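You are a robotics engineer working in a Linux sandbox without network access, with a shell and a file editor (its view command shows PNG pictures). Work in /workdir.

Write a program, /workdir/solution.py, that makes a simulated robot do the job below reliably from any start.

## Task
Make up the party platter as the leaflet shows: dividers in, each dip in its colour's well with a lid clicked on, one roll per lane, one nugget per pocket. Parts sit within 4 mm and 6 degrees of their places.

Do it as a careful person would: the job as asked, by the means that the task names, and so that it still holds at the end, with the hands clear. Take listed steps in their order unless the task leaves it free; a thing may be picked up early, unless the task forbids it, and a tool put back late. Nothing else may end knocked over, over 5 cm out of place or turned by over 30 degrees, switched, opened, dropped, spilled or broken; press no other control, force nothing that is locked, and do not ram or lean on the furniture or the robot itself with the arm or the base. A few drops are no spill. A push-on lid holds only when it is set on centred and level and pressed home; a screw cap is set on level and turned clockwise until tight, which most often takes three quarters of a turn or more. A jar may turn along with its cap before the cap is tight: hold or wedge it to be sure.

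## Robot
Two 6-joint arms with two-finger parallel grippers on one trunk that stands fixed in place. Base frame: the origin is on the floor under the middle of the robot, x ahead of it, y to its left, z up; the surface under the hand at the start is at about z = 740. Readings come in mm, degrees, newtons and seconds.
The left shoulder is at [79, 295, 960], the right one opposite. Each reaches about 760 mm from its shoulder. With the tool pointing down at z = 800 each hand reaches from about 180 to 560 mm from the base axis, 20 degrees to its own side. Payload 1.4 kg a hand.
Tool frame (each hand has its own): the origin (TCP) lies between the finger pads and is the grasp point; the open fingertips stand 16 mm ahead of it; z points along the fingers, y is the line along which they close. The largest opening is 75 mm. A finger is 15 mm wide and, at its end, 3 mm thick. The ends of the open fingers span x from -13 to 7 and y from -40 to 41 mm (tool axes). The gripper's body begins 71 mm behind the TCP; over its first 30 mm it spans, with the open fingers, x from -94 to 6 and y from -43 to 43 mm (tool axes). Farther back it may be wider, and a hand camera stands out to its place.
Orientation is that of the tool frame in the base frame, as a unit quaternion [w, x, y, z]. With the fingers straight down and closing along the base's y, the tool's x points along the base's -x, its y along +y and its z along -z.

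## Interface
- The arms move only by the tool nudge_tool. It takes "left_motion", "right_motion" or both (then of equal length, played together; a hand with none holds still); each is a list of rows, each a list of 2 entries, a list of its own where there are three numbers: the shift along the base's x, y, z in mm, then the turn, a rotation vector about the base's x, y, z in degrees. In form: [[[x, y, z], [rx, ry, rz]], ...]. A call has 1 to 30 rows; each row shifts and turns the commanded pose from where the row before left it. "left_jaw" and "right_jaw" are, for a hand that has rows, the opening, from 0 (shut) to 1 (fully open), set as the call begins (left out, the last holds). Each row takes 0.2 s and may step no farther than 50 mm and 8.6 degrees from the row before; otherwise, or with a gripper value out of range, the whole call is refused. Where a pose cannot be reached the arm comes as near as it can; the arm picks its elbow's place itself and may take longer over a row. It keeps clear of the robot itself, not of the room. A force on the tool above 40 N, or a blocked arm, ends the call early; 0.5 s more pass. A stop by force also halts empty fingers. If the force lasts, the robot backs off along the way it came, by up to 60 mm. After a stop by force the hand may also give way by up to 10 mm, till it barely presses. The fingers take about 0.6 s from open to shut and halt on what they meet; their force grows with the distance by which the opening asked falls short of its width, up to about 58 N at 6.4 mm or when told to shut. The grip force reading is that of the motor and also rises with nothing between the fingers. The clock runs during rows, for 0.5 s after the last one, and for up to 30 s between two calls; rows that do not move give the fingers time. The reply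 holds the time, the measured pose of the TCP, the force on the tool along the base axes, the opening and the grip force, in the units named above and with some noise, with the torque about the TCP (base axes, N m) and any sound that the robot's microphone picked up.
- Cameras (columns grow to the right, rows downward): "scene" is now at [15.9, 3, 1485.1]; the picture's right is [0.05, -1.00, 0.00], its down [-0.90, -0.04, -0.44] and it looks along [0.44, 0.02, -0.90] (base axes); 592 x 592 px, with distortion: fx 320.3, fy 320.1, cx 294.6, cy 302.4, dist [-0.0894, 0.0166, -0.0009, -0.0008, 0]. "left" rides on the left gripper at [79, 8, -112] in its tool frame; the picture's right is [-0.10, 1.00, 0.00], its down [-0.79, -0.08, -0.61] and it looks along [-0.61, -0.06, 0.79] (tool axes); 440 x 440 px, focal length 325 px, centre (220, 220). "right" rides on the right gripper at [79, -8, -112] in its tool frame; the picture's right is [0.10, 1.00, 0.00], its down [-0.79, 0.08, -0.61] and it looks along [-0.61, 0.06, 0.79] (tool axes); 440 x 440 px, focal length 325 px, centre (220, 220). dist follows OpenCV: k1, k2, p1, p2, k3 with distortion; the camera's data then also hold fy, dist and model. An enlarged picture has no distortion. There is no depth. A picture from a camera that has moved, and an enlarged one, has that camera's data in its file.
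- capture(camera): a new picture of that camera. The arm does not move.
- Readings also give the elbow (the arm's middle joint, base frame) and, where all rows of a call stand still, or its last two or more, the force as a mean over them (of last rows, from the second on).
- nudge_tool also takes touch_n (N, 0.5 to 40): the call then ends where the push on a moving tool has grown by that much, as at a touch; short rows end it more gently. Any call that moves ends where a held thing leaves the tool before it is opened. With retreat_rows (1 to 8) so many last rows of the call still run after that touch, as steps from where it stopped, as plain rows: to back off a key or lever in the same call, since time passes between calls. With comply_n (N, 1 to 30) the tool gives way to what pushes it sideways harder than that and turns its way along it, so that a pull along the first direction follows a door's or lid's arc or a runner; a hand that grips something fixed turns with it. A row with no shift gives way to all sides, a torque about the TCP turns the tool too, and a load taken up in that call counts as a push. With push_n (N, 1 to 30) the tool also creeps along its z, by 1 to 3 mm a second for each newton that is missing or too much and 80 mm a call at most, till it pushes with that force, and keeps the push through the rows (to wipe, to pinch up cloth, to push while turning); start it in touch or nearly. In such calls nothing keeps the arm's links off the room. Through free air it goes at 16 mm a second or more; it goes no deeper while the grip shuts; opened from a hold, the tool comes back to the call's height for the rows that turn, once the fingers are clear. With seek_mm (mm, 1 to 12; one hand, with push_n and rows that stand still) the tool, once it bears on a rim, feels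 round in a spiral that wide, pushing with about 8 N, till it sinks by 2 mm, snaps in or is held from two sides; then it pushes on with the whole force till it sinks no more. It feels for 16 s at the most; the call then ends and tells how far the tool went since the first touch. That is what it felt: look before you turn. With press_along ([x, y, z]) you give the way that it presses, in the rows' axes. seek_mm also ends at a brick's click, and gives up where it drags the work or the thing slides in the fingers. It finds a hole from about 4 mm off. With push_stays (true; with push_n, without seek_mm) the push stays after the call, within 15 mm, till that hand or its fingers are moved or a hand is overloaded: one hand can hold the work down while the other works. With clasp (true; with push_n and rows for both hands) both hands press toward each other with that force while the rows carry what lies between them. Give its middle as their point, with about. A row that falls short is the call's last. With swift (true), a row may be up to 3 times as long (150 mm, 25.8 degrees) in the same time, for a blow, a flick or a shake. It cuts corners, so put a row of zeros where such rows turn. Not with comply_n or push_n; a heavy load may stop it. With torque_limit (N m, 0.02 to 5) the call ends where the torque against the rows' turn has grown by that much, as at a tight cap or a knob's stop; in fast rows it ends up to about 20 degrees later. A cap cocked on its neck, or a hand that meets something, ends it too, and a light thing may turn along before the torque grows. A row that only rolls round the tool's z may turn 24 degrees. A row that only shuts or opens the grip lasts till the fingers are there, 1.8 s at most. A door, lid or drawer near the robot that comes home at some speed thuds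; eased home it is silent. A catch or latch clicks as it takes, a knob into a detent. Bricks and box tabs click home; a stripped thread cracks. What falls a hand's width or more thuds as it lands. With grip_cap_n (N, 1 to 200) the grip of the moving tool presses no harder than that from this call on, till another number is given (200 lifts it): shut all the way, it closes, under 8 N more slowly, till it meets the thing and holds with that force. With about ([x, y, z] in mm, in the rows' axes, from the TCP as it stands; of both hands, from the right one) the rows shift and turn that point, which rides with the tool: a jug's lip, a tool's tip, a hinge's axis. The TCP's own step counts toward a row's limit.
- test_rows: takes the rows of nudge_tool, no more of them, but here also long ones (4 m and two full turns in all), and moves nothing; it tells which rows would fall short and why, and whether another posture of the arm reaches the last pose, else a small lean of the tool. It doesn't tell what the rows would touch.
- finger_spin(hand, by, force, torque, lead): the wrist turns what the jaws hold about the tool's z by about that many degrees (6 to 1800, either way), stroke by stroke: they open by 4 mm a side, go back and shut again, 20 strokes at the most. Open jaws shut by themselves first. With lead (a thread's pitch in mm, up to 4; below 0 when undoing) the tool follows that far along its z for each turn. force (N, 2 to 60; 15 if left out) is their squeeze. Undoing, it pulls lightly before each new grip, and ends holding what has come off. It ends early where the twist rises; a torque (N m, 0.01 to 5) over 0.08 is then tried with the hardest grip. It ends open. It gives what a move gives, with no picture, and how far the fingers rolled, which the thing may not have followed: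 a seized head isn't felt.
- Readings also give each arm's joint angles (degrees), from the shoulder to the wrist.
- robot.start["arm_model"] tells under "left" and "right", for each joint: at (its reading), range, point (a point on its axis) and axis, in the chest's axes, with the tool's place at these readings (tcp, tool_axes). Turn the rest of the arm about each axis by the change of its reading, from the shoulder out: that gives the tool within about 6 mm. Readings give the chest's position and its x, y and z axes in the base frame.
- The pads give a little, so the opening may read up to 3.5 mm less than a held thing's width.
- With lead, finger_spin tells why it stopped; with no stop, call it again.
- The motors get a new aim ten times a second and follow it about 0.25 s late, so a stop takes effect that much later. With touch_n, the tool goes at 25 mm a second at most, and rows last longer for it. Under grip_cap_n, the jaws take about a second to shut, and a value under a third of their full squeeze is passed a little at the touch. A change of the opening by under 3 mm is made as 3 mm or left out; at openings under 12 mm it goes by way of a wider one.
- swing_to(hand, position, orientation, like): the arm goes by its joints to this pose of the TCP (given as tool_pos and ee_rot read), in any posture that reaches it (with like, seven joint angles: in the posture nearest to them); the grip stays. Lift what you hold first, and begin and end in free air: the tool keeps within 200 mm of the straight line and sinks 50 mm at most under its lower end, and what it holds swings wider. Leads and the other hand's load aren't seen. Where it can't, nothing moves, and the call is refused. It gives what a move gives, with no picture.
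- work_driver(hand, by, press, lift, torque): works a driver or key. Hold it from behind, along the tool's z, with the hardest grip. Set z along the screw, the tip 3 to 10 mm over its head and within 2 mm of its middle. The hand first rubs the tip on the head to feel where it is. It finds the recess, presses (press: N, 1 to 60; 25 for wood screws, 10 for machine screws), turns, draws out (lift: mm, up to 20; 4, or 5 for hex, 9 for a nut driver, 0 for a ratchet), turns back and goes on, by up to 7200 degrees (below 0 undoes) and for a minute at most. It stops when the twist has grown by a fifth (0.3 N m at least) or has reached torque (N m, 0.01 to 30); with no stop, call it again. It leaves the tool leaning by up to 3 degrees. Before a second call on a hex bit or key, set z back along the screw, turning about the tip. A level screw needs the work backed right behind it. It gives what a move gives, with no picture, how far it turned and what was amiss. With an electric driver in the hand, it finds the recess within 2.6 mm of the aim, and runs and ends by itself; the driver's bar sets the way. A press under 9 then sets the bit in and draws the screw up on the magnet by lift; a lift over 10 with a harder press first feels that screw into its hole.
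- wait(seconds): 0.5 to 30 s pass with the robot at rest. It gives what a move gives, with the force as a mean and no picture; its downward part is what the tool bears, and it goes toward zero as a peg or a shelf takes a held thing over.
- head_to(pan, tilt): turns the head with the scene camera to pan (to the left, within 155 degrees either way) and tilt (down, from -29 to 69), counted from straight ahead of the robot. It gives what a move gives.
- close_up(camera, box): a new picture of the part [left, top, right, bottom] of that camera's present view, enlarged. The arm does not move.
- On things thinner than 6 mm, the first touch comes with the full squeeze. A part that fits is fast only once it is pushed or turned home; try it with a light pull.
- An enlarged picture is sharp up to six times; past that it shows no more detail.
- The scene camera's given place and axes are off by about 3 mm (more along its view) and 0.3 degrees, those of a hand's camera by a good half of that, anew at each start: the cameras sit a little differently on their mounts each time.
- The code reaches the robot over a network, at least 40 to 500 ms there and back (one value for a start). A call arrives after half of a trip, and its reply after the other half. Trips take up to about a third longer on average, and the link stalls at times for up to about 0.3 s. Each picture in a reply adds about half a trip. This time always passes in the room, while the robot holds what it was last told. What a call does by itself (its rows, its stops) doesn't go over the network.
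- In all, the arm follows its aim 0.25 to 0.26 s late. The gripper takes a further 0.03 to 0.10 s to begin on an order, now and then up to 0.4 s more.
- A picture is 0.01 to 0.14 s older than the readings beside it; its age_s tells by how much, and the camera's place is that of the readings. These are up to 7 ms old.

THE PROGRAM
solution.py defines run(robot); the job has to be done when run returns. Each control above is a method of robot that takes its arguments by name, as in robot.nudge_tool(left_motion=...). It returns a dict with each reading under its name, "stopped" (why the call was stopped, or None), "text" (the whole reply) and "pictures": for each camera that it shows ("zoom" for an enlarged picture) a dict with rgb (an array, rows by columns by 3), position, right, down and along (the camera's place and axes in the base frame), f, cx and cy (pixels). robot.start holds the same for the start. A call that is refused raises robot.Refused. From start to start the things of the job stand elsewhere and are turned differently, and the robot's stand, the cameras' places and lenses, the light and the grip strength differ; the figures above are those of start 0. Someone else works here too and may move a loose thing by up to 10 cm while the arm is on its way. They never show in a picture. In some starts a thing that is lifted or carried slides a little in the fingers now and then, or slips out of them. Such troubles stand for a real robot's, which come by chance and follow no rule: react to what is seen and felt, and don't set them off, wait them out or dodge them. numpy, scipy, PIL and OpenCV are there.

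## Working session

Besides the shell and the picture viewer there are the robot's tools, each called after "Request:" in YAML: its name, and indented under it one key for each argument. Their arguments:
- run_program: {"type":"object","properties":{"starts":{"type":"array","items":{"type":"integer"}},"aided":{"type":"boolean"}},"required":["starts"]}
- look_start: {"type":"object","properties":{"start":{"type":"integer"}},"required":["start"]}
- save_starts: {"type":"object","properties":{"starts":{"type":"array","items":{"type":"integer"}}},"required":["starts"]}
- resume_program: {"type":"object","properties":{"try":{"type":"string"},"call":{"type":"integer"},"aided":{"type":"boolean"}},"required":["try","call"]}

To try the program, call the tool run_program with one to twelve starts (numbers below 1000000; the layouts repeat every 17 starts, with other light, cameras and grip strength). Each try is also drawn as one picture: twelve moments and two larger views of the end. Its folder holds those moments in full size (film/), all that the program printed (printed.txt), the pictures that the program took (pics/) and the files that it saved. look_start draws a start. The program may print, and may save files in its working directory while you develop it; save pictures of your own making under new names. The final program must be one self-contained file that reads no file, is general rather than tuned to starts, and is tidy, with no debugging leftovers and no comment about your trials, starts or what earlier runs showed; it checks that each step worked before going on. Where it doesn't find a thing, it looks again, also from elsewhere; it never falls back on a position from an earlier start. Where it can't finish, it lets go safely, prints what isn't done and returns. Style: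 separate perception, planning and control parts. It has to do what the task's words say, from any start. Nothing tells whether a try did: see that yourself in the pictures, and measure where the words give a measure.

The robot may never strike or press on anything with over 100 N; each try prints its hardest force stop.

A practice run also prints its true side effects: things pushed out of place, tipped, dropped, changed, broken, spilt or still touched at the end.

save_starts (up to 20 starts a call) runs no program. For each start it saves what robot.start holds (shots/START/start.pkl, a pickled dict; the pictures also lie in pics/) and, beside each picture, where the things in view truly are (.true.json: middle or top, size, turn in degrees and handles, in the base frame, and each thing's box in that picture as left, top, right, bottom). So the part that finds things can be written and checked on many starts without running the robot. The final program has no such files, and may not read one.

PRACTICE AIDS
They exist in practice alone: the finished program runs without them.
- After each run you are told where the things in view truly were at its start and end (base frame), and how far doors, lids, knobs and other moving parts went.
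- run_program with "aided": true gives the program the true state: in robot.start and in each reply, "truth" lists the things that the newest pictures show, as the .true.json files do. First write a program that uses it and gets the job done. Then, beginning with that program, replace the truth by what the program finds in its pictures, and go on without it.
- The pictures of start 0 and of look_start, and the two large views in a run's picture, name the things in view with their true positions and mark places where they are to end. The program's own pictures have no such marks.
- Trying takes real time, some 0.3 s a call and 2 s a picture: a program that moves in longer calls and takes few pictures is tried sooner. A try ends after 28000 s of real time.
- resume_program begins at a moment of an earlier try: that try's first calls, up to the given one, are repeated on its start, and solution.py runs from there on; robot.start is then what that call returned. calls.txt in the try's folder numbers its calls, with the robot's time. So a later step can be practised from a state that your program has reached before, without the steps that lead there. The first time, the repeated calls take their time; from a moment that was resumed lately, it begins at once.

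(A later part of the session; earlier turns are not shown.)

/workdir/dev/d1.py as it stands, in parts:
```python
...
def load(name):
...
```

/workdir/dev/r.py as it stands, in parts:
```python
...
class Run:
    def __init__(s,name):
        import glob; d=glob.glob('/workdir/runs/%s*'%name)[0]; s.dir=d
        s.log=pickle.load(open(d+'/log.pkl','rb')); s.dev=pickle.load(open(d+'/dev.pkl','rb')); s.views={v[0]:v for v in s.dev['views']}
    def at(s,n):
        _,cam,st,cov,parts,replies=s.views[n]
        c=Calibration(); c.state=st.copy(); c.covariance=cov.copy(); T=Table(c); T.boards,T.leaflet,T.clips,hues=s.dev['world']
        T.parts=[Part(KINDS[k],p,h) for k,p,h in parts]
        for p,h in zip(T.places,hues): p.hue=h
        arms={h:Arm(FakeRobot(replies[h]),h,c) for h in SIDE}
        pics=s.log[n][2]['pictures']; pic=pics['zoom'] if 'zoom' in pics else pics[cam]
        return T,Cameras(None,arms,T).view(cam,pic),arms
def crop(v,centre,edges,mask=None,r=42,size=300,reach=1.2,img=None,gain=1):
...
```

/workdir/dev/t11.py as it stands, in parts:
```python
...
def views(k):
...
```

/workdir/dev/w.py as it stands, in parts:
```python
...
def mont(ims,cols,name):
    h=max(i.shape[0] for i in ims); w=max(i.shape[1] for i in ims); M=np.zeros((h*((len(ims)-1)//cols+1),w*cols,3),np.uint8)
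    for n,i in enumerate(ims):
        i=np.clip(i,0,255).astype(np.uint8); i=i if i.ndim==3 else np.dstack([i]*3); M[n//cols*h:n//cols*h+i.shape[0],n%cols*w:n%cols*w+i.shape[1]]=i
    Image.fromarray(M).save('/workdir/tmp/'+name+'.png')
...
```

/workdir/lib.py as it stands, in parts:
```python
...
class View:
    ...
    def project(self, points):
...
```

Request:
run_program:
  starts: [155,3,6,9,12,15]
  aided: true

```text
start 155: the program ran to its end; ended at 1012 s after 459 calls; force stops 0; side effects: none; picture: runs/040_start155/film.png
truly, at the start (base frame, mm): party platter middle [350.0, 34.0, 755.0], turned -90.0 degrees; platter divider middle [345.0, -343.0, 767.0], turned -90.0 degrees; platter divider middle [345.0, -389.0, 767.0], turned -90.0 degrees; golden spring roll middle [200.0, 401.0, 760.0], turned -87.0 degrees; golden spring roll middle [258.0, 407.0, 760.0], turned -92.0 degrees; golden spring roll middle [316.0, 401.0, 760.0], turned -89.0 degrees; golden spring roll middle [374.0, 407.0, 760.0], turned -93.0 degrees; golden spring roll middle [434.0, 466.0, 760.0], turned -78.0 degrees; golden spring roll middle [494.0, 471.0, 760.0], turned -86.0 degrees; golden nugget middle [200.0, 270.0, 759.0], turned -85.0 degrees; golden nugget middle [258.0, 278.0, 759.0], turned -96.0 degrees; golden nugget middle [316.0, 270.0, 759.0], turned 92.0 degrees; golden nugget middle [374.0, 278.0, 759.0], turned -87.0 degrees; golden nugget middle [462.0, 269.0, 759.0], turned 19.0 degrees; golden nugget middle [628.0, 313.0, 751.0], turned 85.0 degrees; chilli dip cup middle [335.0, -189.0, 764.0], turned -90.0 degrees
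truly, at the end (base frame, mm): party platter middle [350.0, 34.0, 755.0], turned -90.0 degrees; platter divider middle [349.0, -8.0, 765.0], turned -90.0 degrees; platter divider middle [349.0, 77.0, 765.0], turned -90.0 degrees; golden spring roll middle [200.0, 401.0, 760.0], turned -87.0 degrees; golden spring roll middle [258.0, 407.0, 760.0], turned -92.0 degrees; golden spring roll middle [316.0, 401.0, 760.0], turned -89.0 degrees; golden spring roll middle [374.0, 407.0, 760.0], turned -93.0 degrees; golden spring roll middle [434.0, 466.0, 760.0], turned -78.0 degrees; golden spring roll middle [494.0, 471.0, 760.0], turned -86.0 degrees; golden nugget middle [200.0, 270.0, 759.0], turned -85.0 degrees; golden nugget middle [258.0, 278.0, 759.0], turned -96.0 degrees; golden nugget middle [316.0, 270.0, 759.0], turned 92.0 degrees; golden nugget middle [374.0, 278.0, 759.0], turned -87.0 degrees; golden nugget middle [462.0, 269.0, 759.0], turned 19.0 degrees; golden nugget middle [628.0, 313.0, 751.0], turned 85.0 degrees; chilli dip cup middle [273.0, 34.0, 762.0], turned -84.0 degrees
dips [[2.3, 1.8], [1.5, 0.6], [1.3, 2.7]]

start 3: the program ran to its end; ended at 1225 s after 550 calls; force stops 0; side effects: none; picture: runs/040_start3/film.png
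truly, at the start (base frame, mm): party platter middle [365.0, -75.0, 755.0], turned -91.0 degrees; platter divider middle [327.0, -462.0, 767.0], turned -91.0 degrees; platter divider middle [326.0, -508.0, 767.0], turned -91.0 degrees; golden spring roll middle [200.0, 301.0, 760.0], turned -87.0 degrees; golden spring roll middle [258.0, 307.0, 760.0], turned -92.0 degrees; golden spring roll middle [316.0, 301.0, 760.0], turned -89.0 degrees; golden spring roll middle [374.0, 307.0, 760.0], turned -93.0 degrees; golden spring roll middle [432.0, 301.0, 760.0], turned -88.0 degrees; golden spring roll middle [490.0, 307.0, 760.0], turned -91.0 degrees; golden nugget middle [200.0, 170.0, 759.0], turned -85.0 degrees; golden nugget middle [258.0, 178.0, 759.0], turned -96.0 degrees; golden nugget middle [316.0, 170.0, 759.0], turned 92.0 degrees; golden nugget middle [388.0, 147.0, 759.0], turned -63.0 degrees; golden nugget middle [617.0, 183.0, 751.0], turned 11.0 degrees; golden nugget middle [479.0, 198.0, 759.0], turned 156.0 degrees; chilli dip cup middle [353.0, -317.0, 764.0], turned -93.0 degrees
truly, at the end (base frame, mm): party platter middle [365.0, -75.0, 755.0], turned -91.0 degrees; platter divider middle [365.0, -116.0, 765.0], turned -91.0 degrees; platter divider middle [366.0, -33.0, 765.0], turned -91.0 degrees; golden spring roll middle [200.0, 301.0, 760.0], turned -87.0 degrees; golden spring roll middle [258.0, 307.0, 760.0], turned -92.0 degrees; golden spring roll middle [316.0, 301.0, 760.0], turned -89.0 degrees; golden spring roll middle [374.0, 307.0, 760.0], turned -93.0 degrees; golden spring roll middle [432.0, 301.0, 760.0], turned -88.0 degrees; golden spring roll middle [490.0, 307.0, 760.0], turned -91.0 degrees; golden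 nugget middle [200.0, 170.0, 759.0], turned -85.0 degrees; golden nugget middle [258.0, 178.0, 759.0], turned -96.0 degrees; golden nugget middle [316.0, 170.0, 759.0], turned 92.0 degrees; golden nugget middle [388.0, 147.0, 759.0], turned -63.0 degrees; golden nugget middle [617.0, 183.0, 751.0], turned 11.0 degrees; golden nugget middle [479.0, 198.0, 759.0], turned 156.0 degrees; chilli dip cup middle [282.0, -206.0, 766.0], turned 43.0 degrees
dips [[2.7, 2.0], [1.9, 0.5], None]

start 6: the program ran to its end; ended at 2696 s after 1105 calls; force stops 0; side effects: none; picture: runs/040_start6/film.png
truly, at the start (base frame, mm): party platter middle [347.0, 46.0, 755.0], turned -93.0 degrees; platter divider middle [338.0, -362.0, 767.0], turned -86.0 degrees; platter divider middle [342.0, -408.0, 767.0], turned -86.0 degrees; golden spring roll middle [183.0, 421.0, 760.0], turned -85.0 degrees; golden spring roll middle [241.0, 428.0, 760.0], turned -90.0 degrees; golden spring roll middle [299.0, 424.0, 760.0], turned -87.0 degrees; golden spring roll middle [357.0, 432.0, 760.0], turned -91.0 degrees; golden spring roll middle [415.0, 428.0, 760.0], turned -86.0 degrees; golden spring roll middle [509.0, 462.0, 759.0], turned -33.0 degrees; golden nugget middle [187.0, 332.0, 759.0], turned -88.0 degrees; golden nugget middle [183.0, 269.0, 759.0], turned 169.0 degrees; golden nugget middle [302.0, 270.0, 759.0], turned 177.0 degrees; golden nugget middle [346.0, 340.0, 759.0], turned -175.0 degrees; golden nugget middle [419.0, 297.0, 759.0], turned 88.0 degrees; golden nugget middle [632.0, 260.0, 751.0], turned -89.0 degrees; chilli dip cup middle [317.0, -210.0, 764.0], turned -86.0 degrees
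truly, at the end (base frame, mm): party platter middle [348.0, 49.0, 755.0], turned -93.0 degrees; platter divider middle [346.0, 7.0, 765.0], turned -94.0 degrees; platter divider middle [352.0, 91.0, 765.0], turned -93.0 degrees; golden spring roll middle [183.0, 421.0, 760.0], turned -85.0 degrees; golden spring roll middle [241.0, 428.0, 760.0], turned -90.0 degrees; golden spring roll middle [299.0, 424.0, 760.0], turned -87.0 degrees; golden spring roll middle [357.0, 432.0, 760.0], turned -91.0 degrees; golden spring roll middle [415.0, 428.0, 760.0], turned -86.0 degrees; golden spring roll middle [509.0, 462.0, 759.0], turned -33.0 degrees; golden nugget middle [187.0, 332.0, 759.0], turned -88.0 degrees; golden nugget middle [183.0, 269.0, 759.0], turned 169.0 degrees; golden nugget middle [302.0, 270.0, 759.0], turned 177.0 degrees; golden nugget middle [346.0, 340.0, 759.0], turned -175.0 degrees; golden nugget middle [419.0, 297.0, 759.0], turned 88.0 degrees; golden nugget middle [632.0, 260.0, 751.0], turned -89.0 degrees; chilli dip cup middle [270.0, 54.0, 762.0], turned -59.0 degrees
dips [[2.6, 1.0], [0.8, 5.6], [1.6, 1.1]]

start 9: the program ran to its end; ended at 802 s after 329 calls; force stops 0; side effects: none; picture: runs/040_start9/film.png
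truly, at the start (base frame, mm): party platter middle [400.0, -16.0, 755.0], turned -90.0 degrees; platter divider middle [389.0, -405.0, 767.0], turned -88.0 degrees; platter divider middle [391.0, -451.0, 767.0], turned -88.0 degrees; golden spring roll middle [299.0, 443.0, 752.0], turned -1.0 degrees; golden spring roll middle [304.0, 357.0, 760.0], turned -92.0 degrees; golden spring roll middle [362.0, 351.0, 760.0], turned -89.0 degrees; golden spring roll middle [420.0, 357.0, 760.0], turned -93.0 degrees; golden spring roll middle [478.0, 351.0, 760.0], turned -88.0 degrees; golden spring roll middle [536.0, 358.0, 760.0], turned -91.0 degrees; golden nugget middle [237.0, 309.0, 759.0], turned 138.0 degrees; golden nugget middle [294.0, 236.0, 759.0], turned -1.0 degrees; golden nugget middle [362.0, 220.0, 759.0], turned 92.0 degrees; golden nugget middle [420.0, 228.0, 759.0], turned -87.0 degrees; golden nugget middle [564.0, 243.0, 759.0], turned -162.0 degrees; golden nugget middle [768.0, 246.0, 751.0], turned 137.0 degrees; chilli dip cup middle [373.0, -252.0, 764.0], turned -88.0 degrees
truly, at the end (base frame, mm): party platter middle [400.0, -16.0, 755.0], turned -90.0 degrees; platter divider middle [401.0, 26.0, 765.0], turned -90.0 degrees; platter divider middle [401.0, -58.0, 765.0], turned -90.0 degrees; golden spring roll middle [299.0, 443.0, 752.0], turned -1.0 degrees; golden spring roll middle [304.0, 357.0, 760.0], turned -92.0 degrees; golden spring roll middle [362.0, 351.0, 760.0], turned -89.0 degrees; golden spring roll middle [420.0, 357.0, 760.0], turned -93.0 degrees; golden spring roll middle [478.0, 351.0, 760.0], turned -88.0 degrees; golden spring roll middle [536.0, 358.0, 760.0], turned -91.0 degrees; golden nugget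 middle [237.0, 309.0, 759.0], turned 138.0 degrees; golden nugget middle [294.0, 236.0, 759.0], turned -1.0 degrees; golden nugget middle [362.0, 220.0, 759.0], turned 92.0 degrees; golden nugget middle [420.0, 228.0, 759.0], turned -87.0 degrees; golden nugget middle [564.0, 243.0, 759.0], turned -162.0 degrees; golden nugget middle [768.0, 246.0, 751.0], turned 137.0 degrees; chilli dip cup middle [391.0, -94.0, 770.0], turned -19.0 degrees
dips [[1.8, 1.3], [1.4, 0.8], None]

start 12: the program ran to its end; ended at 1596 s after 597 calls; force stops 0; side effects: none; picture: runs/040_start12/film.png
truly, at the start (base frame, mm): party platter middle [440.0, -21.0, 755.0], turned -89.0 degrees; platter divider middle [390.0, -408.0, 767.0], turned -90.0 degrees; platter divider middle [390.0, -454.0, 767.0], turned -90.0 degrees; golden spring roll middle [226.0, 400.0, 760.0], turned 99.0 degrees; golden spring roll middle [306.0, 413.0, 760.0], turned -91.0 degrees; golden spring roll middle [350.0, 353.0, 760.0], turned -90.0 degrees; golden spring roll middle [399.0, 391.0, 760.0], turned 92.0 degrees; golden spring roll middle [466.0, 352.0, 760.0], turned -89.0 degrees; golden spring roll middle [524.0, 358.0, 760.0], turned -92.0 degrees; golden nugget middle [233.0, 224.0, 759.0], turned -86.0 degrees; golden nugget middle [291.0, 231.0, 759.0], turned -97.0 degrees; golden nugget middle [354.0, 247.0, 759.0], turned 89.0 degrees; golden nugget middle [407.0, 230.0, 759.0], turned -88.0 degrees; golden nugget middle [489.0, 200.0, 759.0], turned -84.0 degrees; golden nugget middle [654.0, 243.0, 751.0], turned -153.0 degrees; chilli dip cup middle [382.0, -254.0, 764.0], turned -90.0 degrees
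truly, at the end (base frame, mm): party platter middle [440.0, -21.0, 755.0], turned -89.0 degrees; platter divider middle [441.0, -63.0, 765.0], turned -89.0 degrees; platter divider middle [439.0, 21.0, 765.0], turned -89.0 degrees; golden spring roll middle [226.0, 400.0, 760.0], turned 99.0 degrees; golden spring roll middle [306.0, 413.0, 760.0], turned -91.0 degrees; golden spring roll middle [350.0, 353.0, 760.0], turned -90.0 degrees; golden spring roll middle [399.0, 391.0, 760.0], turned 92.0 degrees; golden spring roll middle [466.0, 352.0, 760.0], turned -89.0 degrees; golden spring roll middle [524.0, 358.0, 760.0], turned -92.0 degrees; golden nugget middle [233.0, 224.0, 759.0], turned -86.0 degrees; golden nugget middle [291.0, 231.0, 759.0], turned -97.0 degrees; golden nugget middle [354.0, 247.0, 759.0], turned 89.0 degrees; golden nugget middle [407.0, 230.0, 759.0], turned -88.0 degrees; golden nugget middle [489.0, 200.0, 759.0], turned -84.0 degrees; golden nugget middle [654.0, 243.0, 751.0], turned -153.0 degrees; chilli dip cup middle [382.0, -254.0, 764.0], turned -90.0 degrees
dips [None, [1.6, 1.7], None]

start 15: the program ran to its end; ended at 2134 s after 905 calls; force stops 15, the hardest at 43 N; side effects: party is still touched; picture: runs/040_start15/film.png
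truly, at the start (base frame, mm): party platter middle [450.0, -66.0, 755.0], turned -90.0 degrees; platter divider middle [430.0, -460.0, 767.0], turned -88.0 degrees; platter divider middle [432.0, -506.0, 767.0], turned -88.0 degrees; golden spring roll middle [300.0, 301.0, 760.0], turned -87.0 degrees; golden spring roll middle [358.0, 307.0, 760.0], turned -92.0 degrees; golden spring roll middle [416.0, 301.0, 760.0], turned -89.0 degrees; golden spring roll middle [474.0, 307.0, 760.0], turned -93.0 degrees; golden spring roll middle [532.0, 301.0, 760.0], turned -88.0 degrees; golden spring roll middle [590.0, 307.0, 760.0], turned -91.0 degrees; golden nugget middle [296.0, 156.0, 759.0], turned -96.0 degrees; golden nugget middle [358.0, 178.0, 759.0], turned -96.0 degrees; golden nugget middle [416.0, 170.0, 759.0], turned 92.0 degrees; golden nugget middle [474.0, 178.0, 759.0], turned -87.0 degrees; golden nugget middle [554.0, 203.0, 759.0], turned -66.0 degrees; golden nugget middle [683.0, 249.0, 751.0], turned -34.0 degrees; chilli dip cup middle [413.0, -306.0, 764.0], turned -88.0 degrees
truly, at the end (base frame, mm): party platter middle [447.0, -150.0, 755.0], turned -81.0 degrees; platter divider middle [453.0, -192.0, 765.0], turned -81.0 degrees; platter divider middle [440.0, -108.0, 765.0], turned -81.0 degrees; golden spring roll middle [300.0, 301.0, 760.0], turned -87.0 degrees; golden spring roll middle [358.0, 307.0, 760.0], turned -92.0 degrees; golden spring roll middle [416.0, 301.0, 760.0], turned -89.0 degrees; golden spring roll middle [474.0, 307.0, 760.0], turned -93.0 degrees; golden spring roll middle [532.0, 301.0, 760.0], turned -88.0 degrees; golden spring roll middle [590.0, 307.0, 760.0], turned -91.0 degrees; golden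 nugget middle [296.0, 156.0, 759.0], turned -96.0 degrees; golden nugget middle [358.0, 178.0, 759.0], turned -96.0 degrees; golden nugget middle [416.0, 170.0, 759.0], turned 92.0 degrees; golden nugget middle [474.0, 178.0, 759.0], turned -87.0 degrees; golden nugget middle [554.0, 203.0, 759.0], turned -66.0 degrees; golden nugget middle [683.0, 249.0, 751.0], turned -34.0 degrees; chilli dip cup middle [409.0, -367.0, 764.0], turned -82.0 degrees
CRASH File "solution.py", line 2072, in tip_room
    tips = apply(tool, np.vstack([finger_points(gap, gap + 2) for gap in np.arange(narrowest, widest + 1, 2)]))
                       ~~~~~~~~~^^^^^^^^^^^^^^^^^^^^^^^^^^^^^^^^^^^^^^^^^^^^^^^^^^^^^^^^^^^^^^^^^^^^^^^^^^^^^^
    return _nx.concatenate(arrs, 0, dtype=dtype, casting=casting)
           ~~~~~~~~~~~~~~~^^^^^^^^^^^^^^^^^^^^^^^^^^^^^^^^^^^^^^^
ValueError: need at least one array to concatenate
```

```bash
cd /workdir && for s in 155 3 9; do echo "== $s"; grep -v " look \|down #\|shut\|divider" runs/040_start$s/out.txt | cut -c1-170 | head -60; done
```

```text
== 155
#32 survey [2, 3, 3, 6, 6]
ready [2, 3, 3, 6, 6] platter [ 353.0   33.3    0.2] offsets [-0.5  1.6 -0.2] [ 3.0  1.7 -0.4]
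  seen #34 [-1.3  5.0 -0.0  0.0  0.0  0.2] (31, 31) ERR [ 1.8  3.5 -0.0] yaw 0 tilt 0
  put #64 (57, 63) [ 0.3 -0.3 -0.0] [ 0.4  0.2] ERR [ 3.0 -2.1 -0.0] yaw -0 tilt 0
  seen #67 [15.6  2.8 -0.0 -0.0  0.0 -0.2] (34, 34) ERR [ 4.8  1.6 -0.0] yaw 0 tilt 0
  put #97 (63, 64) [ 0.6  0.5  0.4] [ 1.0  0.1] ERR [ 1.4 -1.2  0.4] yaw -0 tilt 0
#104 survey [2, 3, 3, 6, 6]
#104 t226 MOVE r dip(197,-185)->(428,32) c0.3 y0 t0 l0 a0 g51/66/60
  seen #109 [-1.4  3.1  0.9  0.9  0.8  0.0] (67, 71) 
#121 DROPPED [324.7 -64.0 825.0]
#121 SETBACK test drop (67, 71)
  held #123 [-0.2 -0.3 -0.3  0.0 -0.1  0.1] ('dip', 14, 80) platter (458, 459) 
#128 survey [2, 3, 3, 6, 6]
  held #131 [-1.0 -0.7  0.3 -0.0 -0.1  0.2] ('dip', 21, 77) platter (135, 141) 
  gap short #139 80.9 74.9
  gap short #142 80.9 74.9
#144 SETBACK the dip is not where it was put (9, 58)
  gone #149 [('dip', array([ 428.4,   32.7,  762.2]))]
#149 survey [2, 3, 3, 6, 6]
#149 t218 MOVE l dip(345,-38)->(429,33) c0.2 y-120 t10 l0 a0 g50/65/59
  seen #152 [ 0.4  0.8  0.8  0.6  2.6  4.0] (113, 120) 
  held #165 [-1.0 -0.3  1.2 -0.1  2.6  0.2] ('dip', 121, 127) platter (222, 232) 
  put #175 (112, 119) [-0.1  0.1  0.7] [ 0.7  1.1] 
#175 t324 MOVE r dip(510,-230)->(351,33) c0.5 y-30 t15 l0 a0 g50/65/59
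  seen #179 [  5.8   0.4   4.1  -2.8 -11.8  -0.1] (62, 68) 
#193 DROPPED [ 467.1 -152.9  825.0]
#193 SETBACK test drop (62, 68)
  held #195 [ 0.2 -0.2 -4.4 -2.6  7.6  1.1] ('dip', 48, 120) platter (209, 219) 
#200 survey [2, 3, 3, 6, 6]
  held #203 [  6.4   9.2  -1.4  -4.2 -19.4   1.0] ('dip', 22, 67) platter (149, 154) 
  held #212 [-0.4  2.2  1.4 -1.4  7.5 -0.2] ('dip', 18, 57) platter (137, 153) 
  held #221 [ 1.1  0.4  0.3 -0.1  0.1 -0.1] ('dip', 15, 55) platter (138, 155) 
  held #230 [ 5.5  1.8 -0.1 -8.8  2.7  1.8] ('dip', 18, 55) platter (136, 153) 
  held #242 [ 0.4 -0.2  0.3 -0.1  0.1  0.0] ('dip', 20, 70) platter (138, 153) 
  tips up #252 [ 0.4 -0.6  2.8]
  gap short #253 80.9 74.9
  gap short #256 80.9 74.9
#258 SETBACK the dip is not where it was put (24, 77)
  gone #263 [('dip', array([ 352.4,   32.8,  764.1]))]
#263 survey [2, 3, 3, 6, 6]
#263 t572 MOVE r dip(490,-176)->(425,-200)* c10.9 y-90 t70 l0 a0 g51/66/60
  seen #265 [-0.2  2.5  0.6  1.8  3.9 -0.3] (75, 76) 
#265 t581 MOVE r dip(490,-174)->(425,-200)* c12.1 y-90 t75 l0 a0 g51/66/60
  seen #267 [ 0.2  0.2  0.0 -4.0  2.7 -0.8] (73, 75) 
#267 t586 MOVE r dip(490,-174)->(425,-200)* c13.2 y-90 t85 l0 a0 g51/66/60
  seen #269 [-0.5 -0.0  1.6  5.7 -3.5  1.1] (73, 76) 
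  held #285 [ 1.1 -0.5  0.6 -0.0  2.1 -0.9] ('dip', 13, 38) platter (367, 371) 
  put #295 (69, 71) [-7.3  4.7 -8.0]  
#295 t644 MOVE r dip(417,-195)->(351,32) c0.1 y45 t0 l0 a0 g51/66/60
  seen #298 [ 3.0 -0.1 -0.2  2.0  0.3  0.1] (92, 113) 
#309 SETBACK the right arm was stopped: stopped in row 9 (right hand): the held thing left the tool; the commanded pose is now the measured one (92, 113)
  held #311 [ 0.0 -0.1  0.1  0.0 -0.1  0.1] ('dip', 11, 69) platter (367, 371) 
#315 survey [2, 3, 3, 6, 6]
#315 t686 MOVE r dip(417,-93)->(250,-200)* c1.4 y90 t-10 l0 a0 g51/60/60
  sight #317 right False (27, 28) [ 0.0  0.0  0.0]
  seen #317 [-11.6  -7.3  -4.1  24.3 -36.4  61.9] (38, 59) 
#317 t695 MOVE r dip(405,-101)->(250,-200)* c14.1 y90 t-70 l0 a0 g51/56/56
  seen #319 [ 10.7  -0.2   7.9 -27.6  27.8 -34.4] (58, 79) 
#319 t701 MOVE r dip(416,-101)->(250,-200)* c3.3 y90 t-10 l0 a0 g51/56/60
  sight #321 right False (11, 26) [ 0.0  0.0  0.0]
== 3
#34 survey [2, 3, 3, 6, 6]
ready [2, 3, 3, 6, 6] platter [364.9 -75.0  -0.5] offsets [ 1.1 -0.2 -2.7] [ 4.5  0.2 -3.8]
  seen #36 [-2.5  2.8  0.0 -0.0  0.0 -0.3] (32, 32) ERR [-1.1  2.1 -0.0] yaw -0 tilt 0
  put #67 (56, 61) [-0.7 -0.6  0.2] [ 1.0  0.3] ERR [-0.3 -0.7  0.2] yaw 0 tilt 0
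  seen #71 [-2.2  2.3  0.0 -0.0 -0.0 -0.2] (32, 32) ERR [-0.8  1.8 -0.0] yaw -0 tilt 0
  push 9 None [ 0.6 -1.0  0.2  0.9  1.3 -0.0] [-2.4, 0.8, 10.1]  ]
  push 9 None [ 0.1 -0.1  0.6 -0.2  2.7  0.2] [-0.8, 0.0, 8.7]  ]
  put #155 (81, 81) [ 0.6  0.7  0.5] [ 1.2  0.2] ERR [ 0.4 -1.1  0.5] yaw 0 tilt 0
#160 survey [2, 3, 3, 6, 6]
#160 t362 MOVE r dip(225,-305)->(443,-76) c0.1 y45 t0 l0 a0 g51/66/60
  seen #162 [-0.2 -0.2 -0.5  0.6 -1.7 -0.0] (98, 98) 
#174 DROPPED [ 308.0 -219.1  825.0]
#174 SETBACK test drop (98, 98)
  held #176 [-0.2  0.1  0.2  0.0 -0.0 -0.0] ('dip', 25, 86) platter (459, 459) 
#181 survey [2, 3, 3, 6, 6]
  held #184 [10.9  4.5 -7.1  3.5 29.1 -1.1] ('dip', 35, 81) platter (175, 177) 
  held #194 [ 0.9 -0.7  0.1  0.3  0.2 -0.2] ('dip', 26, 90) platter (101, 103) 
  held #205 [ 0.7 -1.0  0.1  0.3  0.2 -0.1] ('dip', 26, 86) platter (97, 101) 
  held #215 [ 0.3 -0.8  0.2  0.3  0.2 -0.1] ('dip', 27, 91) platter (101, 103) 
  tips up #224 [ 0.3  0.3  3.2]
  gap short #225 80.5 74.5
  gap short #228 80.5 74.5
#230 SETBACK the dip is not where it was put (14, 65)
  gone #234 [('dip', array([440.3, -75.7, 763.0]))]
#234 survey [2, 3, 3, 6, 6]
#234 t518 MOVE r dip(295,-199)->(444,-74) c0.0 y90 t0 l0 a0 g51/66/60
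  seen #237 [-0.7  0.6  2.3  6.9  1.4 -3.8] (120, 120) 
  held #250 [ 1.7  1.1  2.3 -2.8  2.2  0.3] ('dip', 133, 134) platter (186, 189) 
  put #260 (115, 120) [-0.7 -1.0  0.9] [ 1.5  0.8] 
#260 t580 MOVE r dip(461,-324)->(365,-74) c0.0 y90 t0 l0 a0 g51/66/60
  seen #262 [-1.4 -2.2 -0.6  2.4  2.2  0.1] (92, 95) 
#274 DROPPED [ 435.5 -260.0  825.0]
#274 SETBACK test drop (92, 95)
  held #276 [ 0.2  3.4 -2.3 -5.6 26.6  1.7] ('dip', 63, 106) platter (164, 168) 
#280 survey [2, 3, 3, 6, 6]
  held #283 [10.5  1.8  2.4 -0.7 10.8  0.3] ('dip', 36, 107) platter (117, 119) 
  gap short #291 80.8 74.8
  gap short #294 80.8 74.8
#296 SETBACK the dip is not where it was put (21, 64)
  gone #300 [('dip', array([365.1, -74.9, 761.3]))]
#300 survey [2, 3, 3, 6, 6]
#300 t666 MOVE r dip(448,-271)->(275,-300)* c1.7 y90 t-30 l0 a0 g51/66/60
  seen #302 [-8.9 -2.5  6.5  1.0  1.4 -0.9] (90, 93) 
  held #316 [-0.8 -0.1  5.2 -0.5 -4.4 -0.3] ('dip', 74, 76) platter (365, 367) 
  put #326 (91, 91) [ 1.4  0.4  0.8]  
#326 t723 MOVE r dip(276,-299)->(365,-74) c0.2 y135 t-5 l0 a0 g51/66/60
  seen #328 [ 0.0 -1.0 -0.9  0.7 -0.0  0.1] (106, 115) 
  held #341 [-0.2  0.2  0.4 -0.3  0.8  0.1] ('dip', 116, 123) platter (174, 180) 
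  put #351 (86, 120) [-0.5 -0.5  1.2] [ 1.4  1.2] 
#351 t776 MOVE r dip(354,-316)->(288,-73) c0.2 y105 t-5 l0 a0 g50/65/59
  seen #353 [-1.1 -1.4 -0.3 -0.1 -2.2 -0.0] (113, 114) ERR [ 0.5 -0.9 -0.1] yaw 0 tilt 0
#365 DROPPED [ 309.0 -153.6  825.0]
#365 SETBACK test drop (113, 114)
  held #367 [-1.8 -2.2  0.5  0.6 17.9 -0.3] ('dip', 29, 88) platter (157, 163) 
#373 survey [2, 3, 3, 6, 6]
  held #375 [ 0.7 -0.2  0.3 -0.0  0.2  0.0] ('dip', 27, 86) platter (101, 102) 
  tips up #384 [-0.5 -0.8  2.7]
  gap short #385 80.8 74.8
  gap short #388 80.8 74.8
#390 SETBACK the dip is not where it was put (25, 81)
== 9
#32 survey [2, 3, 3, 6, 6]
ready [2, 3, 3, 6, 6] platter [402.0 -15.7   0.1] offsets [ 0.9  0.6  1.9] [-2.9  0.1 -0.5]
  seen #34 [-0.9  2.1  0.0  0.0 -0.0  0.1] (32, 32) ERR [ 3.8  1.5 -0.0] yaw 1 tilt 0
  put #64 (55, 65) [ 2.6 -0.2 -0.1] [ 2.6  0.3] ERR [ 2.8 -1.3 -0.1] yaw -0 tilt 0
  seen #68 [ 0.7  1.7  0.0  0.0 -0.0 -0.2] (32, 32) ERR [ 5.3  0.8  0.0] yaw 0 tilt 0
  put #98 (67, 67) [ 1.7  0.4  0.6] [ 2.0  0.4] ERR [ 1.3 -0.7  0.6] yaw -0 tilt 0
#105 survey [2, 3, 3, 6, 6]
#105 t254 MOVE r dip(279,-256)->(478,-16) c0.6 y60 t20 l0 a0 g50/65/59
  seen #107 [-1.9  1.8 -0.0 -0.1 -1.7  0.0] (68, 74) 
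#118 DROPPED [ 366.2 -149.4  825.0]
#118 SETBACK test drop (68, 74)
  held #120 [ 9.4 -6.4 -6.3 -1.5  6.3  0.9] ('dip', 40, 103) platter (458, 459) 
#125 survey [2, 3, 3, 6, 6]
  held #128 [ 0.0 -1.1  0.4  0.2  0.0  0.1] ('dip', 27, 95) platter (108, 109) 
  held #137 [-5.7  5.3  5.8  8.1  2.0 -4.6] ('dip', 37, 104) platter (103, 110) 
  gap short #146 80.7 74.7
  gap short #149 80.7 74.7
#151 SETBACK the dip is not where it was put (19, 63)
  gone #156 [('dip', array([478.8, -17.7, 762.5]))]
#156 survey [2, 3, 3, 6, 6]
#156 t374 MOVE r dip(394,-141)->(479,-16) c0.7 y45 t20 l0 a0 g51/66/60
  seen #158 [-2.0 -1.1  1.1  3.3  1.6  5.5] (119, 119) 
  held #170 [-0.1 -0.2  2.1 -0.7  4.1  0.4] ('dip', 116, 117) platter (121, 121) 
  put #180 (71, 81) [-0.5 -0.5  0.2] [ 0.7  0.6] 
#180 t434 MOVE r dip(518,-247)->(400,-16) c0.1 y90 t0 l0 a0 g51/66/60
  seen #182 [-1.1 -1.7  0.3  2.4  2.8  0.2] (93, 101) 
#195 DROPPED [ 442.4 -100.1  825.0]
#195 SETBACK test drop (93, 101)
  held #197 [ 0.6  5.0  0.5 -1.5  7.1  0.2] ('dip', 35, 96) platter (87, 88) 
#202 survey [2, 3, 3, 6, 6]
  held #205 [ 0.8 -0.2 -0.4  0.0 -0.0  0.1] ('dip', 20, 89) platter (174, 180) 
  gap short #213 80.7 74.7
  gap short #216 80.7 74.7
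#218 SETBACK the dip is not where it was put (27, 86)
  gone #223 [('dip', array([400.1, -17.0, 761.2]))]
#223 survey [2, 3, 3, 6, 6]
#223 t534 MOVE r dip(488,-107)->(400,-16) c0.3 y120 t5 l0 a0 g50/65/59
  seen #226 [-0.5 -0.5  2.1  3.7  7.0 -0.3] (93, 113) 
  held #238 [ 2.0  0.6  1.4 -1.3  4.7  0.3] ('dip', 128, 133) platter (175, 178) 
  put #248 (93, 118) [-0.1 -0.1  0.8] [ 0.8  0.6] 
#248 t601 MOVE r dip(371,-250)->(300,-275)* c15.1 y-90 t80 l0 a0 g51/66/56
  seen #250 [   2.2   -1.0   -5.7   45.9 -105.8   62.0] (59, 71) ERR [ 0.8  0.3  0.8] yaw 0 tilt 0
#250 t610 MOVE r dip(373,-251)->(322,-16) c0.2 y-75 t-10 l0 a0 g50/65/59
  seen #252 [-1.2 -0.3 -0.5  0.9  0.4  0.1] (105, 105) ERR [-0.4 -0.0  0.3] yaw 0 tilt 0
#264 DROPPED [ 354.1 -164.8  825.0]
#264 SETBACK test drop (105, 105)
  held #266 [ 0.2  0.1  0.4 -0.1  0.1 -0.1] ('dip', 14, 85) platter (159, 159) 
#271 survey [2, 3, 3, 6, 6]
  held #274 [-0.1  0.1 -0.5 -0.0 -0.1 -0.2] ('dip', 11, 75) platter (120, 130) 
  gap short #282 80.4 74.4
  gap short #285 80.4 74.4
#287 SETBACK the dip is not where it was put (16, 68)
#292 survey [2, 3, 3, 6, 6]
#292 t706 MOVE r dip(329,-13)->(322,-16) c3.1 y-60 t35 l0 a0 g50/59/59
  seen #295 [  1.4  -6.0  -6.4   9.9 -42.0   0.6] (20, 74) 
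#295 t246 MOVE l dip(330,-19)->(322,-16) c0.3 y150 t5 l0 a0 g50/65/59
#300 SETBACK the dip is not where it was (16, 69)
#305 survey [2, 2, 3, 6, 6]
#319 SETBACK no dip is found that can be put in (38, 41)
#323 survey [2, 3, 3, 6, 6]
```

```bash
cd /workdir && for s in 155 3 9; do echo "== $s"; grep -v " look \|down #\|shut\|divider\|gap short\|held #" runs/040_start$s/out.txt | cut -c1-150 | awk '/DROPPED/{n++} n>=(FILENAME~/x/?0:'$([ $s = 155 ] && echo 2 || echo 3)')' | tail -n +$([ $s = 155 ] && echo 22 || echo 4) | head -40; done
```

```text
== 155
#317 t695 MOVE r dip(405,-101)->(250,-200)* c14.1 y90 t-70 l0 a0 g51/56/56
  seen #319 [ 10.7  -0.2   7.9 -27.6  27.8 -34.4] (58, 79) 
#319 t701 MOVE r dip(416,-101)->(250,-200)* c3.3 y90 t-10 l0 a0 g51/56/60
  sight #321 right False (11, 26) [ 0.0  0.0  0.0]
  seen #321 [ -9.7  -4.3  -7.9  41.3 -21.6  62.2] (39, 63) 
#321 t706 MOVE r dip(406,-105)->(250,-200)* c25.6 y90 t-100 l0 a0 g51/57/60
  seen #323 [ 11.4   9.1   7.9 -17.2  -0.5  -2.1] (40, 78) 
  put #349 (113, 115) [-4.2  4.5 -6.3]  
#349 t771 MOVE r dip(245,-195)->(350,33) c0.3 y-150 t0 l0 a0 g50/65/59
  seen #351 [ 0.3  1.5  0.0  0.4 -0.7 -0.2] (110, 111) 
  put #373 (93, 120) [-0.9 -0.1  0.8] [ 1.2  0.6] 
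#373 t821 MOVE r dip(336,-189)->(273,33) c0.1 y60 t5 l0 a0 g50/65/59
  seen #375 [-1.2  0.8  0.6  0.2 -2.9 -0.2] (106, 106) ERR [ 0.5  0.2  0.4] yaw 0 tilt 0
#387 DROPPED [ 318.0 -127.2  825.0]
#387 SETBACK test drop (106, 106)
#395 survey [2, 3, 3, 6, 6]
#413 SETBACK the dip is not where it was put (21, 71)
#418 survey [2, 3, 3, 6, 6]
#418 t915 MOVE r dip(277,25)->(272,33) c3.3 y75 t-15 l0 a0 g50/56/56
  seen #421 [   6.6  -11.4    0.0   77.3  -54.4 -135.8] (32, 47) 
#421 SETBACK no dip is found that can be put in (32, 47)
  gone #426 [('dip', array([ 284.1,   14.3,  768.4]))]
#426 survey [2, 3, 3, 6, 6]
#426 t933 MOVE r dip(316,-93)->(325,-200)* c1.3 y-90 t15 l0 a0 g51/66/60
  seen #428 [-1.1  0.4 -2.9 39.9 22.9 32.5] (104, 104) ERR [ 1.3 -1.1  1.8] yaw 0 tilt 0
#428 t388 MOVE l dip(315,-93)->(272,33) c0.2 y75 t5 l0 a0 g50/65/59
  seen #432 [-0.5  0.1 -1.6  0.5  3.0 -0.1] (87, 112) ERR [ 0.7 -1.1  0.1] yaw 0 tilt 0
  put #455 (112, 119) [ 0.7 -0.3  0.6] [ 0.9  3.1] ERR [ 0.5 -1.1  0.6] yaw 0 tilt 0
#459 survey [2, 3, 3, 6, 6]
real 606 s
== 3
  tips up #384 [-0.5 -0.8  2.7]
#390 SETBACK the dip is not where it was put (25, 81)
  gone #394 [('dip', array([288.2, -73.1, 762.4]))]
#394 survey [2, 3, 3, 6, 6]
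#394 t867 MOVE r dip(273,-194)->(275,-300)* c8.1 y90 t-50 l0 a0 g51/60/60
  seen #396 [ -2.0   0.8   0.0  -8.7 -12.2  13.1] (45, 79) ERR [-1.2  2.6  1.7] yaw 0 tilt 163
#396 t876 MOVE r dip(271,-193)->(350,-325)* c11.4 y90 t-70 l0 a0 g51/60/56
  seen #398 [-1.0 -0.4  1.7 -0.9  2.3  6.6] (47, 79) ERR [-2.2  2.2  3.4] yaw 0 tilt 163
#411 SETBACK the fingers missed the dip (47, 79)
#416 survey [2, 3, 3, 6, 6]
#416 t915 MOVE r dip(275,-197)->(275,-300)* c8.2 y90 t-40 l0 a0 g51/56/60
  seen #418 [ -1.8   2.9   1.6 -15.6 -11.3  -2.9] (55, 80) ERR [-2.9  3.0  4.2] yaw 0 tilt 167
#418 t924 MOVE r dip(274,-195)->(325,-300)* c15.9 y90 t-60 l0 a0 g51/57/60
  seen #420 [ 1.2 -0.1 -1.8 -0.4 -4.3 14.2] (49, 80) ERR [-1.7  2.9  2.4] yaw 0 tilt 167
#420 SETBACK no dip is found that can be put in (49, 80)
#424 survey [2, 3, 3, 6, 6]
#424 t936 MOVE r dip(276,-195)->(325,-300)* c7.9 y90 t-50 l0 a0 g51/60/56
  seen #426 [-3.2  0.2  2.7 -5.3 -6.4 -8.1] (55, 80) ERR [-3.8  2.3  5.4] yaw 0 tilt 167
#426 t944 MOVE r dip(273,-195)->(275,-300)* c9.1 y90 t-60 l0 a0 g51/56/60
  seen #428 [ 0.3  0.8 -0.3 -3.5 -3.3 16.6] (51, 79) ERR [-3.5  3.1  5.0] yaw 0 tilt 167
#428 t949 MOVE r dip(273,-194)->(275,-300)* c10.5 y90 t-65 l0 a0 g51/60/60
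  seen #430 [ -0.4  -1.3   0.4   3.5   3.6 -13.2] (54, 79) ERR [-3.9  1.8  5.4] yaw 0 tilt 167
#443 SETBACK the fingers missed the dip (54, 79)
#448 survey [2, 3, 3, 6, 6]
#448 t990 MOVE r dip(278,-200)->(350,-325)* c9.9 y90 t-65 l0 a0 g51/56/60
  seen #450 [-3.4  0.1  4.1 -2.2  4.3 16.7] (54, 79) ERR [-4.9  2.9  6.0] yaw 0 tilt 169
#464 SETBACK the fingers missed the dip (54, 79)
#469 survey [2, 3, 3, 6, 6]
#469 t1036 MOVE r dip(280,-201)->(275,-300)* c7.6 y90 t-65 l0 a0 g51/66/60
  seen #471 [ -4.5   2.5   3.8   6.7   2.0 -13.4] (54, 80) ERR [-4.2  3.7  6.3] yaw 0 tilt 169
#483 SETBACK the fingers missed the dip (54, 80)
#488 survey [2, 3, 3, 6, 6]
#488 t1078 MOVE r dip(279,-202)->(275,-300)* c3.9 y90 t-45 l0 a0 g51/66/60
  seen #490 [ -3.1   0.7   2.7  -7.2 -11.3  -8.2] (54, 80) ERR [-4.6  3.4  6.3] yaw 0 tilt 169
#490 t1087 MOVE r dip(276,-201)->(350,-325)* c9.1 y90 t-70 l0 a0 g51/66/56
  seen #492 [ 0.5  0.3  1.9  3.7  2.9 -6.9] (52, 79) ERR [-4.1  3.7  8.1] yaw 0 tilt 169
#504 SETBACK the fingers missed the dip (52, 79)
#509 survey [2, 3, 3, 6, 6]
#509 t1125 MOVE r dip(280,-203)->(275,-300)* c8.3 y90 t-50 l0 a0 g51/66/60
  seen #511 [-4.0  1.2  3.6 -5.7 -8.2 -8.2] (55, 80) ERR [-4.5  3.5  7.0] yaw 0 tilt 170
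== 9
#287 SETBACK the dip is not where it was put (16, 68)
#292 survey [2, 3, 3, 6, 6]
#292 t706 MOVE r dip(329,-13)->(322,-16) c3.1 y-60 t35 l0 a0 g50/59/59
  seen #295 [  1.4  -6.0  -6.4   9.9 -42.0   0.6] (20, 74) 
#295 t246 MOVE l dip(330,-19)->(322,-16) c0.3 y150 t5 l0 a0 g50/65/59
#300 SETBACK the dip is not where it was (16, 69)
#305 survey [2, 2, 3, 6, 6]
#319 SETBACK no dip is found that can be put in (38, 41)
#323 survey [2, 3, 3, 6, 6]
#323 SETBACK no dip is found that can be put in (38, 41)
#326 survey [2, 3, 3, 6, 6]
#326 SETBACK no dip is found that can be put in (38, 41)
#329 survey [2, 3, 3, 6, 6]
real 474 s
```

```bash
cd /workdir/dev; cat > t3.py <<'E'
from r import *
import re
ims=[]
for s in sys.argv[2:]:
    R=Run(sys.argv[1]+'_start'+s+'/' if 0 else sys.argv[1]+'_start'+s) if s not in('15','3','6','9','12') else None
    import glob
    d='/workdir/runs/%s_start%s'%(sys.argv[1],s)
    R=Run.__new__(Run); R.dir=d; R.log=pickle.load(open(d+'/log.pkl','rb')); R.dev=pickle.load(open(d+'/dev.pkl','rb')); R.views={v[0]:v for v in R.dev['views']}
    for n,c in re.findall(r'#(\d+) DROPPED \[(.*)\]',open(d+'/out.txt').read()):
        n=int(n); c=np.array(c.split(),float); c[2]=765
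        ks=[k for k in sorted(R.views) if k>n and R.views[k][1]=='scene'][:3]
        best=None
        for k in ks:
            T,v,a=R.at(k); u=v.project(c); m=min(*u,*(np.array(v.covered.shape[::-1])-u))
            if best is None or m>best[0]: best=(m,k,v)
        ims.append(crop(best[2],c,[],None,85,250)); cv2.putText(ims[-1],'%s #%d'%(s,best[1]),(5,20),0,.6,(255,255,0),2)
mont(ims,6,'a')
E
python3 t3.py 040 155 3 6 9 12 15; sed -i 's|d=glob.glob(./workdir/runs/%s\*.%name)\[0\]|d=min(glob.glob("/workdir/runs/%s*"%name),key=len)|' r.py; grep -n glob r.py
```

```text
7:        import glob; d=min(glob.glob("/workdir/runs/%s*"%name),key=len); s.dir=d
```

View /workdir/tmp/a.png

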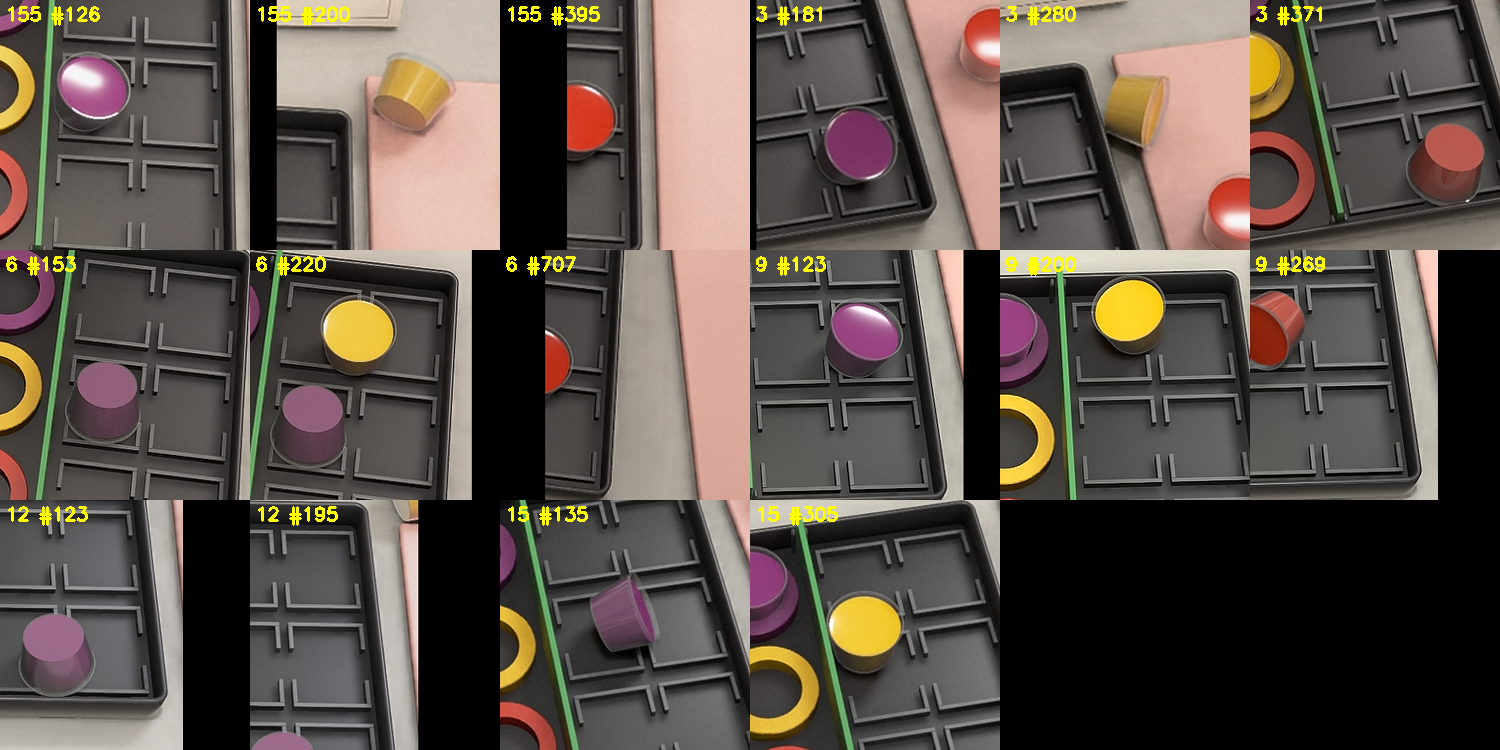

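```bash
cd /workdir && for s in 6 15; do echo "== $s"; grep  "MOVE\|SETBACK\|put #\|fallen" runs/040_start$s/out.txt | grep -v divider | cut -c1-120 | head -48; done
```

```text
== 6
  put #94 (58, 66) [ 0.3 -0.9 -0.1] [ 1.0  0.3] ERR [-1.2 -2.1 -0.1] yaw -0 tilt 0
  put #127 (59, 63) [ 1.1 -0.0  0.4] [ 1.2  0.3] ERR [ 0.5 -1.8  0.4] yaw -0 tilt 0
#134 t276 MOVE r dip(220,-218)->(423,40) c0.7 y-60 t-10 l0 a0 g50/65/59
#148 SETBACK test drop (65, 73)
#171 SETBACK the dip is not where it was put (9, 54)
#200 fallen []
#200 t441 MOVE r dip(410,-203)->(345,44) c0.2 y90 t0 l0 a0 g51/66/60
#215 SETBACK test drop (94, 99)
#321 SETBACK the dip does not go in (83, 115)
  put #410 (27, 71) [ 4.3 -4.0 -1.2] [ 5.8  0.3] 
#410 t426 MOVE l dip(351,41)->(346,45) c0.1 y-120 t0 l0 a0 g50/65/59
#414 SETBACK the dip is not where it was (20, 78)
#442 t945 MOVE r dip(405,-60)->(347,46) c0.1 y120 t0 l0 a0 g50/65/59
  put #467 (86, 120) [-0.4  0.1  0.9] [ 1.0  3.9] 
#467 t998 MOVE r dip(272,45)->(269,50) c0.1 y120 t0 l0 a0 g50/65/59
#469 SETBACK the dip is not where it was (18, 76)
#498 fallen []
#498 t1067 MOVE l dip(425,43)->(425,41) c0.4 y60 t10 l0 a0 g50/65/59
#503 SETBACK the dip is not where it was (11, 54)
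#532 t1163 MOVE l dip(273,54)->(269,50) c0.1 y-75 t5 l0 a0 g50/65/59
#546 SETBACK the fingers missed the dip (21, 73)
#575 t1282 MOVE l dip(273,54)->(269,50) c0.3 y-120 t0 l0 a0 g50/65/59
#580 SETBACK the dip is not where it was (18, 77)
#609 t1385 MOVE l dip(428,41)->(425,41) c1.5 y0 t15 l0 a0 g51/60/60
#614 SETBACK the dip is not where it was (14, 69)
#643 t1480 MOVE l dip(428,40)->(425,41) c1.4 y0 t15 l0 a0 g51/60/60
#648 SETBACK the dip is not where it was (17, 68)
#677 t1576 MOVE l dip(428,43)->(425,41) c1.9 y-135 t-5 l0 a0 g51/60/60
#682 t1600 MOVE r dip(316,-210)->(270,50) c0.2 y75 t0 l0 a0 g50/65/59
#699 SETBACK test drop (99, 99)
#809 SETBACK the dip does not go in (84, 120)
  put #834 (26, 61) [-1.9 -8.6 -0.5] [  8.8  10.1] 
#834 t1936 MOVE r dip(268,44)->(270,52) c0.1 y105 t5 l0 a0 g50/65/59
#836 SETBACK no dip is found that can be put in (29, 64)
#865 fallen []
#865 t2023 MOVE r dip(236,56)->(270,53) c0.1 y75 t0 l0 a0 g50/65/59
#867 SETBACK the dip is not where it was (14, 70)
#896 t2095 MOVE l dip(429,43)->(426,44) c1.8 y0 t25 l0 a0 g51/60/60
#901 SETBACK the dip is not where it was (16, 67)
#930 fallen []
#930 t2207 MOVE r dip(249,49)->(270,53) c0.2 y75 t0 l0 a0 g50/65/59
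#932 SETBACK the dip is not where it was (11, 70)
#961 t2280 MOVE l dip(277,51)->(270,53) c0.0 y-75 t0 l0 a0 g50/65/59
#965 SETBACK the dip is not where it was (20, 75)
#993 t2374 MOVE l dip(428,45)->(426,44) c1.7 y-135 t0 l0 a0 g51/60/60
#998 t2410 MOVE l dip(300,-60)->(270,53) c0.0 y-60 t0 l0 a0 g50/65/59
#1010 SETBACK the fingers do not get down beside the dip (86, 111)
#1040 fallen []
== 15
  put #76 (64, 65) [ 0.4 -0.5  0.0] [ 0.7  0.2] ERR [ 1.1 -1.8  0.0] yaw -0 tilt 0
  put #111 (67, 67) [ 1.9  0.2  0.3] [ 2.0  0.4] ERR [ 1.1 -2.0  0.3] yaw -1 tilt 0
#116 t252 MOVE r dip(316,-311)->(527,-68) c0.3 y-90 t-10 l0 a0 g51/66/60
#130 SETBACK test drop (64, 71)
  put #154 (32, 65) [-1.4 -6.4  6.2] [  9.0  40.7] 
#154 t341 MOVE r dip(526,-73)->(527,-67) c1.4 y90 t-10 l0 a0 g51/66/60
#157 t352 MOVE r dip(526,-100)->(528,-66) c0.9 y0 t20 l0 a0 g51/66/60
#170 SETBACK the fingers missed the dip (24, 57)
#199 t468 MOVE r dip(528,-65)->(527,-65) c3.1 y15 t30 l0 a0 g50/59/59
#201 SETBACK the dip is not where it was (21, 70)
#230 t556 MOVE r dip(528,-65)->(527,-65) c3.2 y60 t35 l0 a0 g50/65/59
#232 SETBACK the dip is not where it was (14, 66)
#251 t614 MOVE r dip(446,-166)->(528,-64) c0.8 y-90 t-15 l0 a0 g51/66/60
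#253 t621 MOVE r dip(450,-160)->(527,-64) c2.6 y-90 t30 l0 a0 g51/66/56
  put #284 (59, 81) [-0.5 -0.1 -0.3] [ 0.5  0.2] 
#284 t683 MOVE r dip(550,-310)->(450,-64) c0.3 y75 t0 l0 a0 g50/65/59
#299 SETBACK test drop (84, 91)
#391 SETBACK the platter is not where it was (84, 91)
#420 SETBACK the platter is not where it was (84, 91)
#517 SETBACK the dip does not go in (120, 120)
#612 SETBACK the dip does not go in (120, 120)
#715 SETBACK the right arm was stopped: stopped in row 6 (right hand): the force on the tool passed its limit at 41 N (t
#738 SETBACK the right arm was stopped: stopped in row 5 (right hand): the force on the tool passed its limit at 41 N (t
#750 SETBACK the right arm was stopped: stopped in row 5 (right hand): the force on the tool passed its limit at 40 N (t
#762 SETBACK the right arm was stopped: stopped in row 5 (right hand): the force on the tool passed its limit at 43 N (t
#775 SETBACK the right arm was stopped: stopped in row 12 (right hand): the force on the tool passed its limit at 41 N (
#791 SETBACK the right arm was stopped: stopped in row 8 (right hand): the force on the tool passed its limit at 40 N (t
#805 SETBACK the right arm was stopped: stopped in row 11 (right hand): the force on the tool passed its limit at 40 N (
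#818 SETBACK the right arm was stopped: stopped in row 12 (right hand): the force on the tool passed its limit at 40 N (
#828 SETBACK the right arm was stopped: stopped in row 9 (right hand): the force on the tool passed its limit at 40 N (t
#841 SETBACK the right arm was stopped: stopped in row 12 (right hand): the force on the tool passed its limit at 40 N (
#854 SETBACK the right arm was stopped: stopped in row 9 (right hand): the force on the tool passed its limit at 40 N (t
#867 SETBACK the right arm was stopped: stopped in row 8 (right hand): the force on the tool passed its limit at 40 N (t
#880 SETBACK the right arm was stopped: stopped in row 10 (right hand): the force on the tool passed its limit at 40 N (
```

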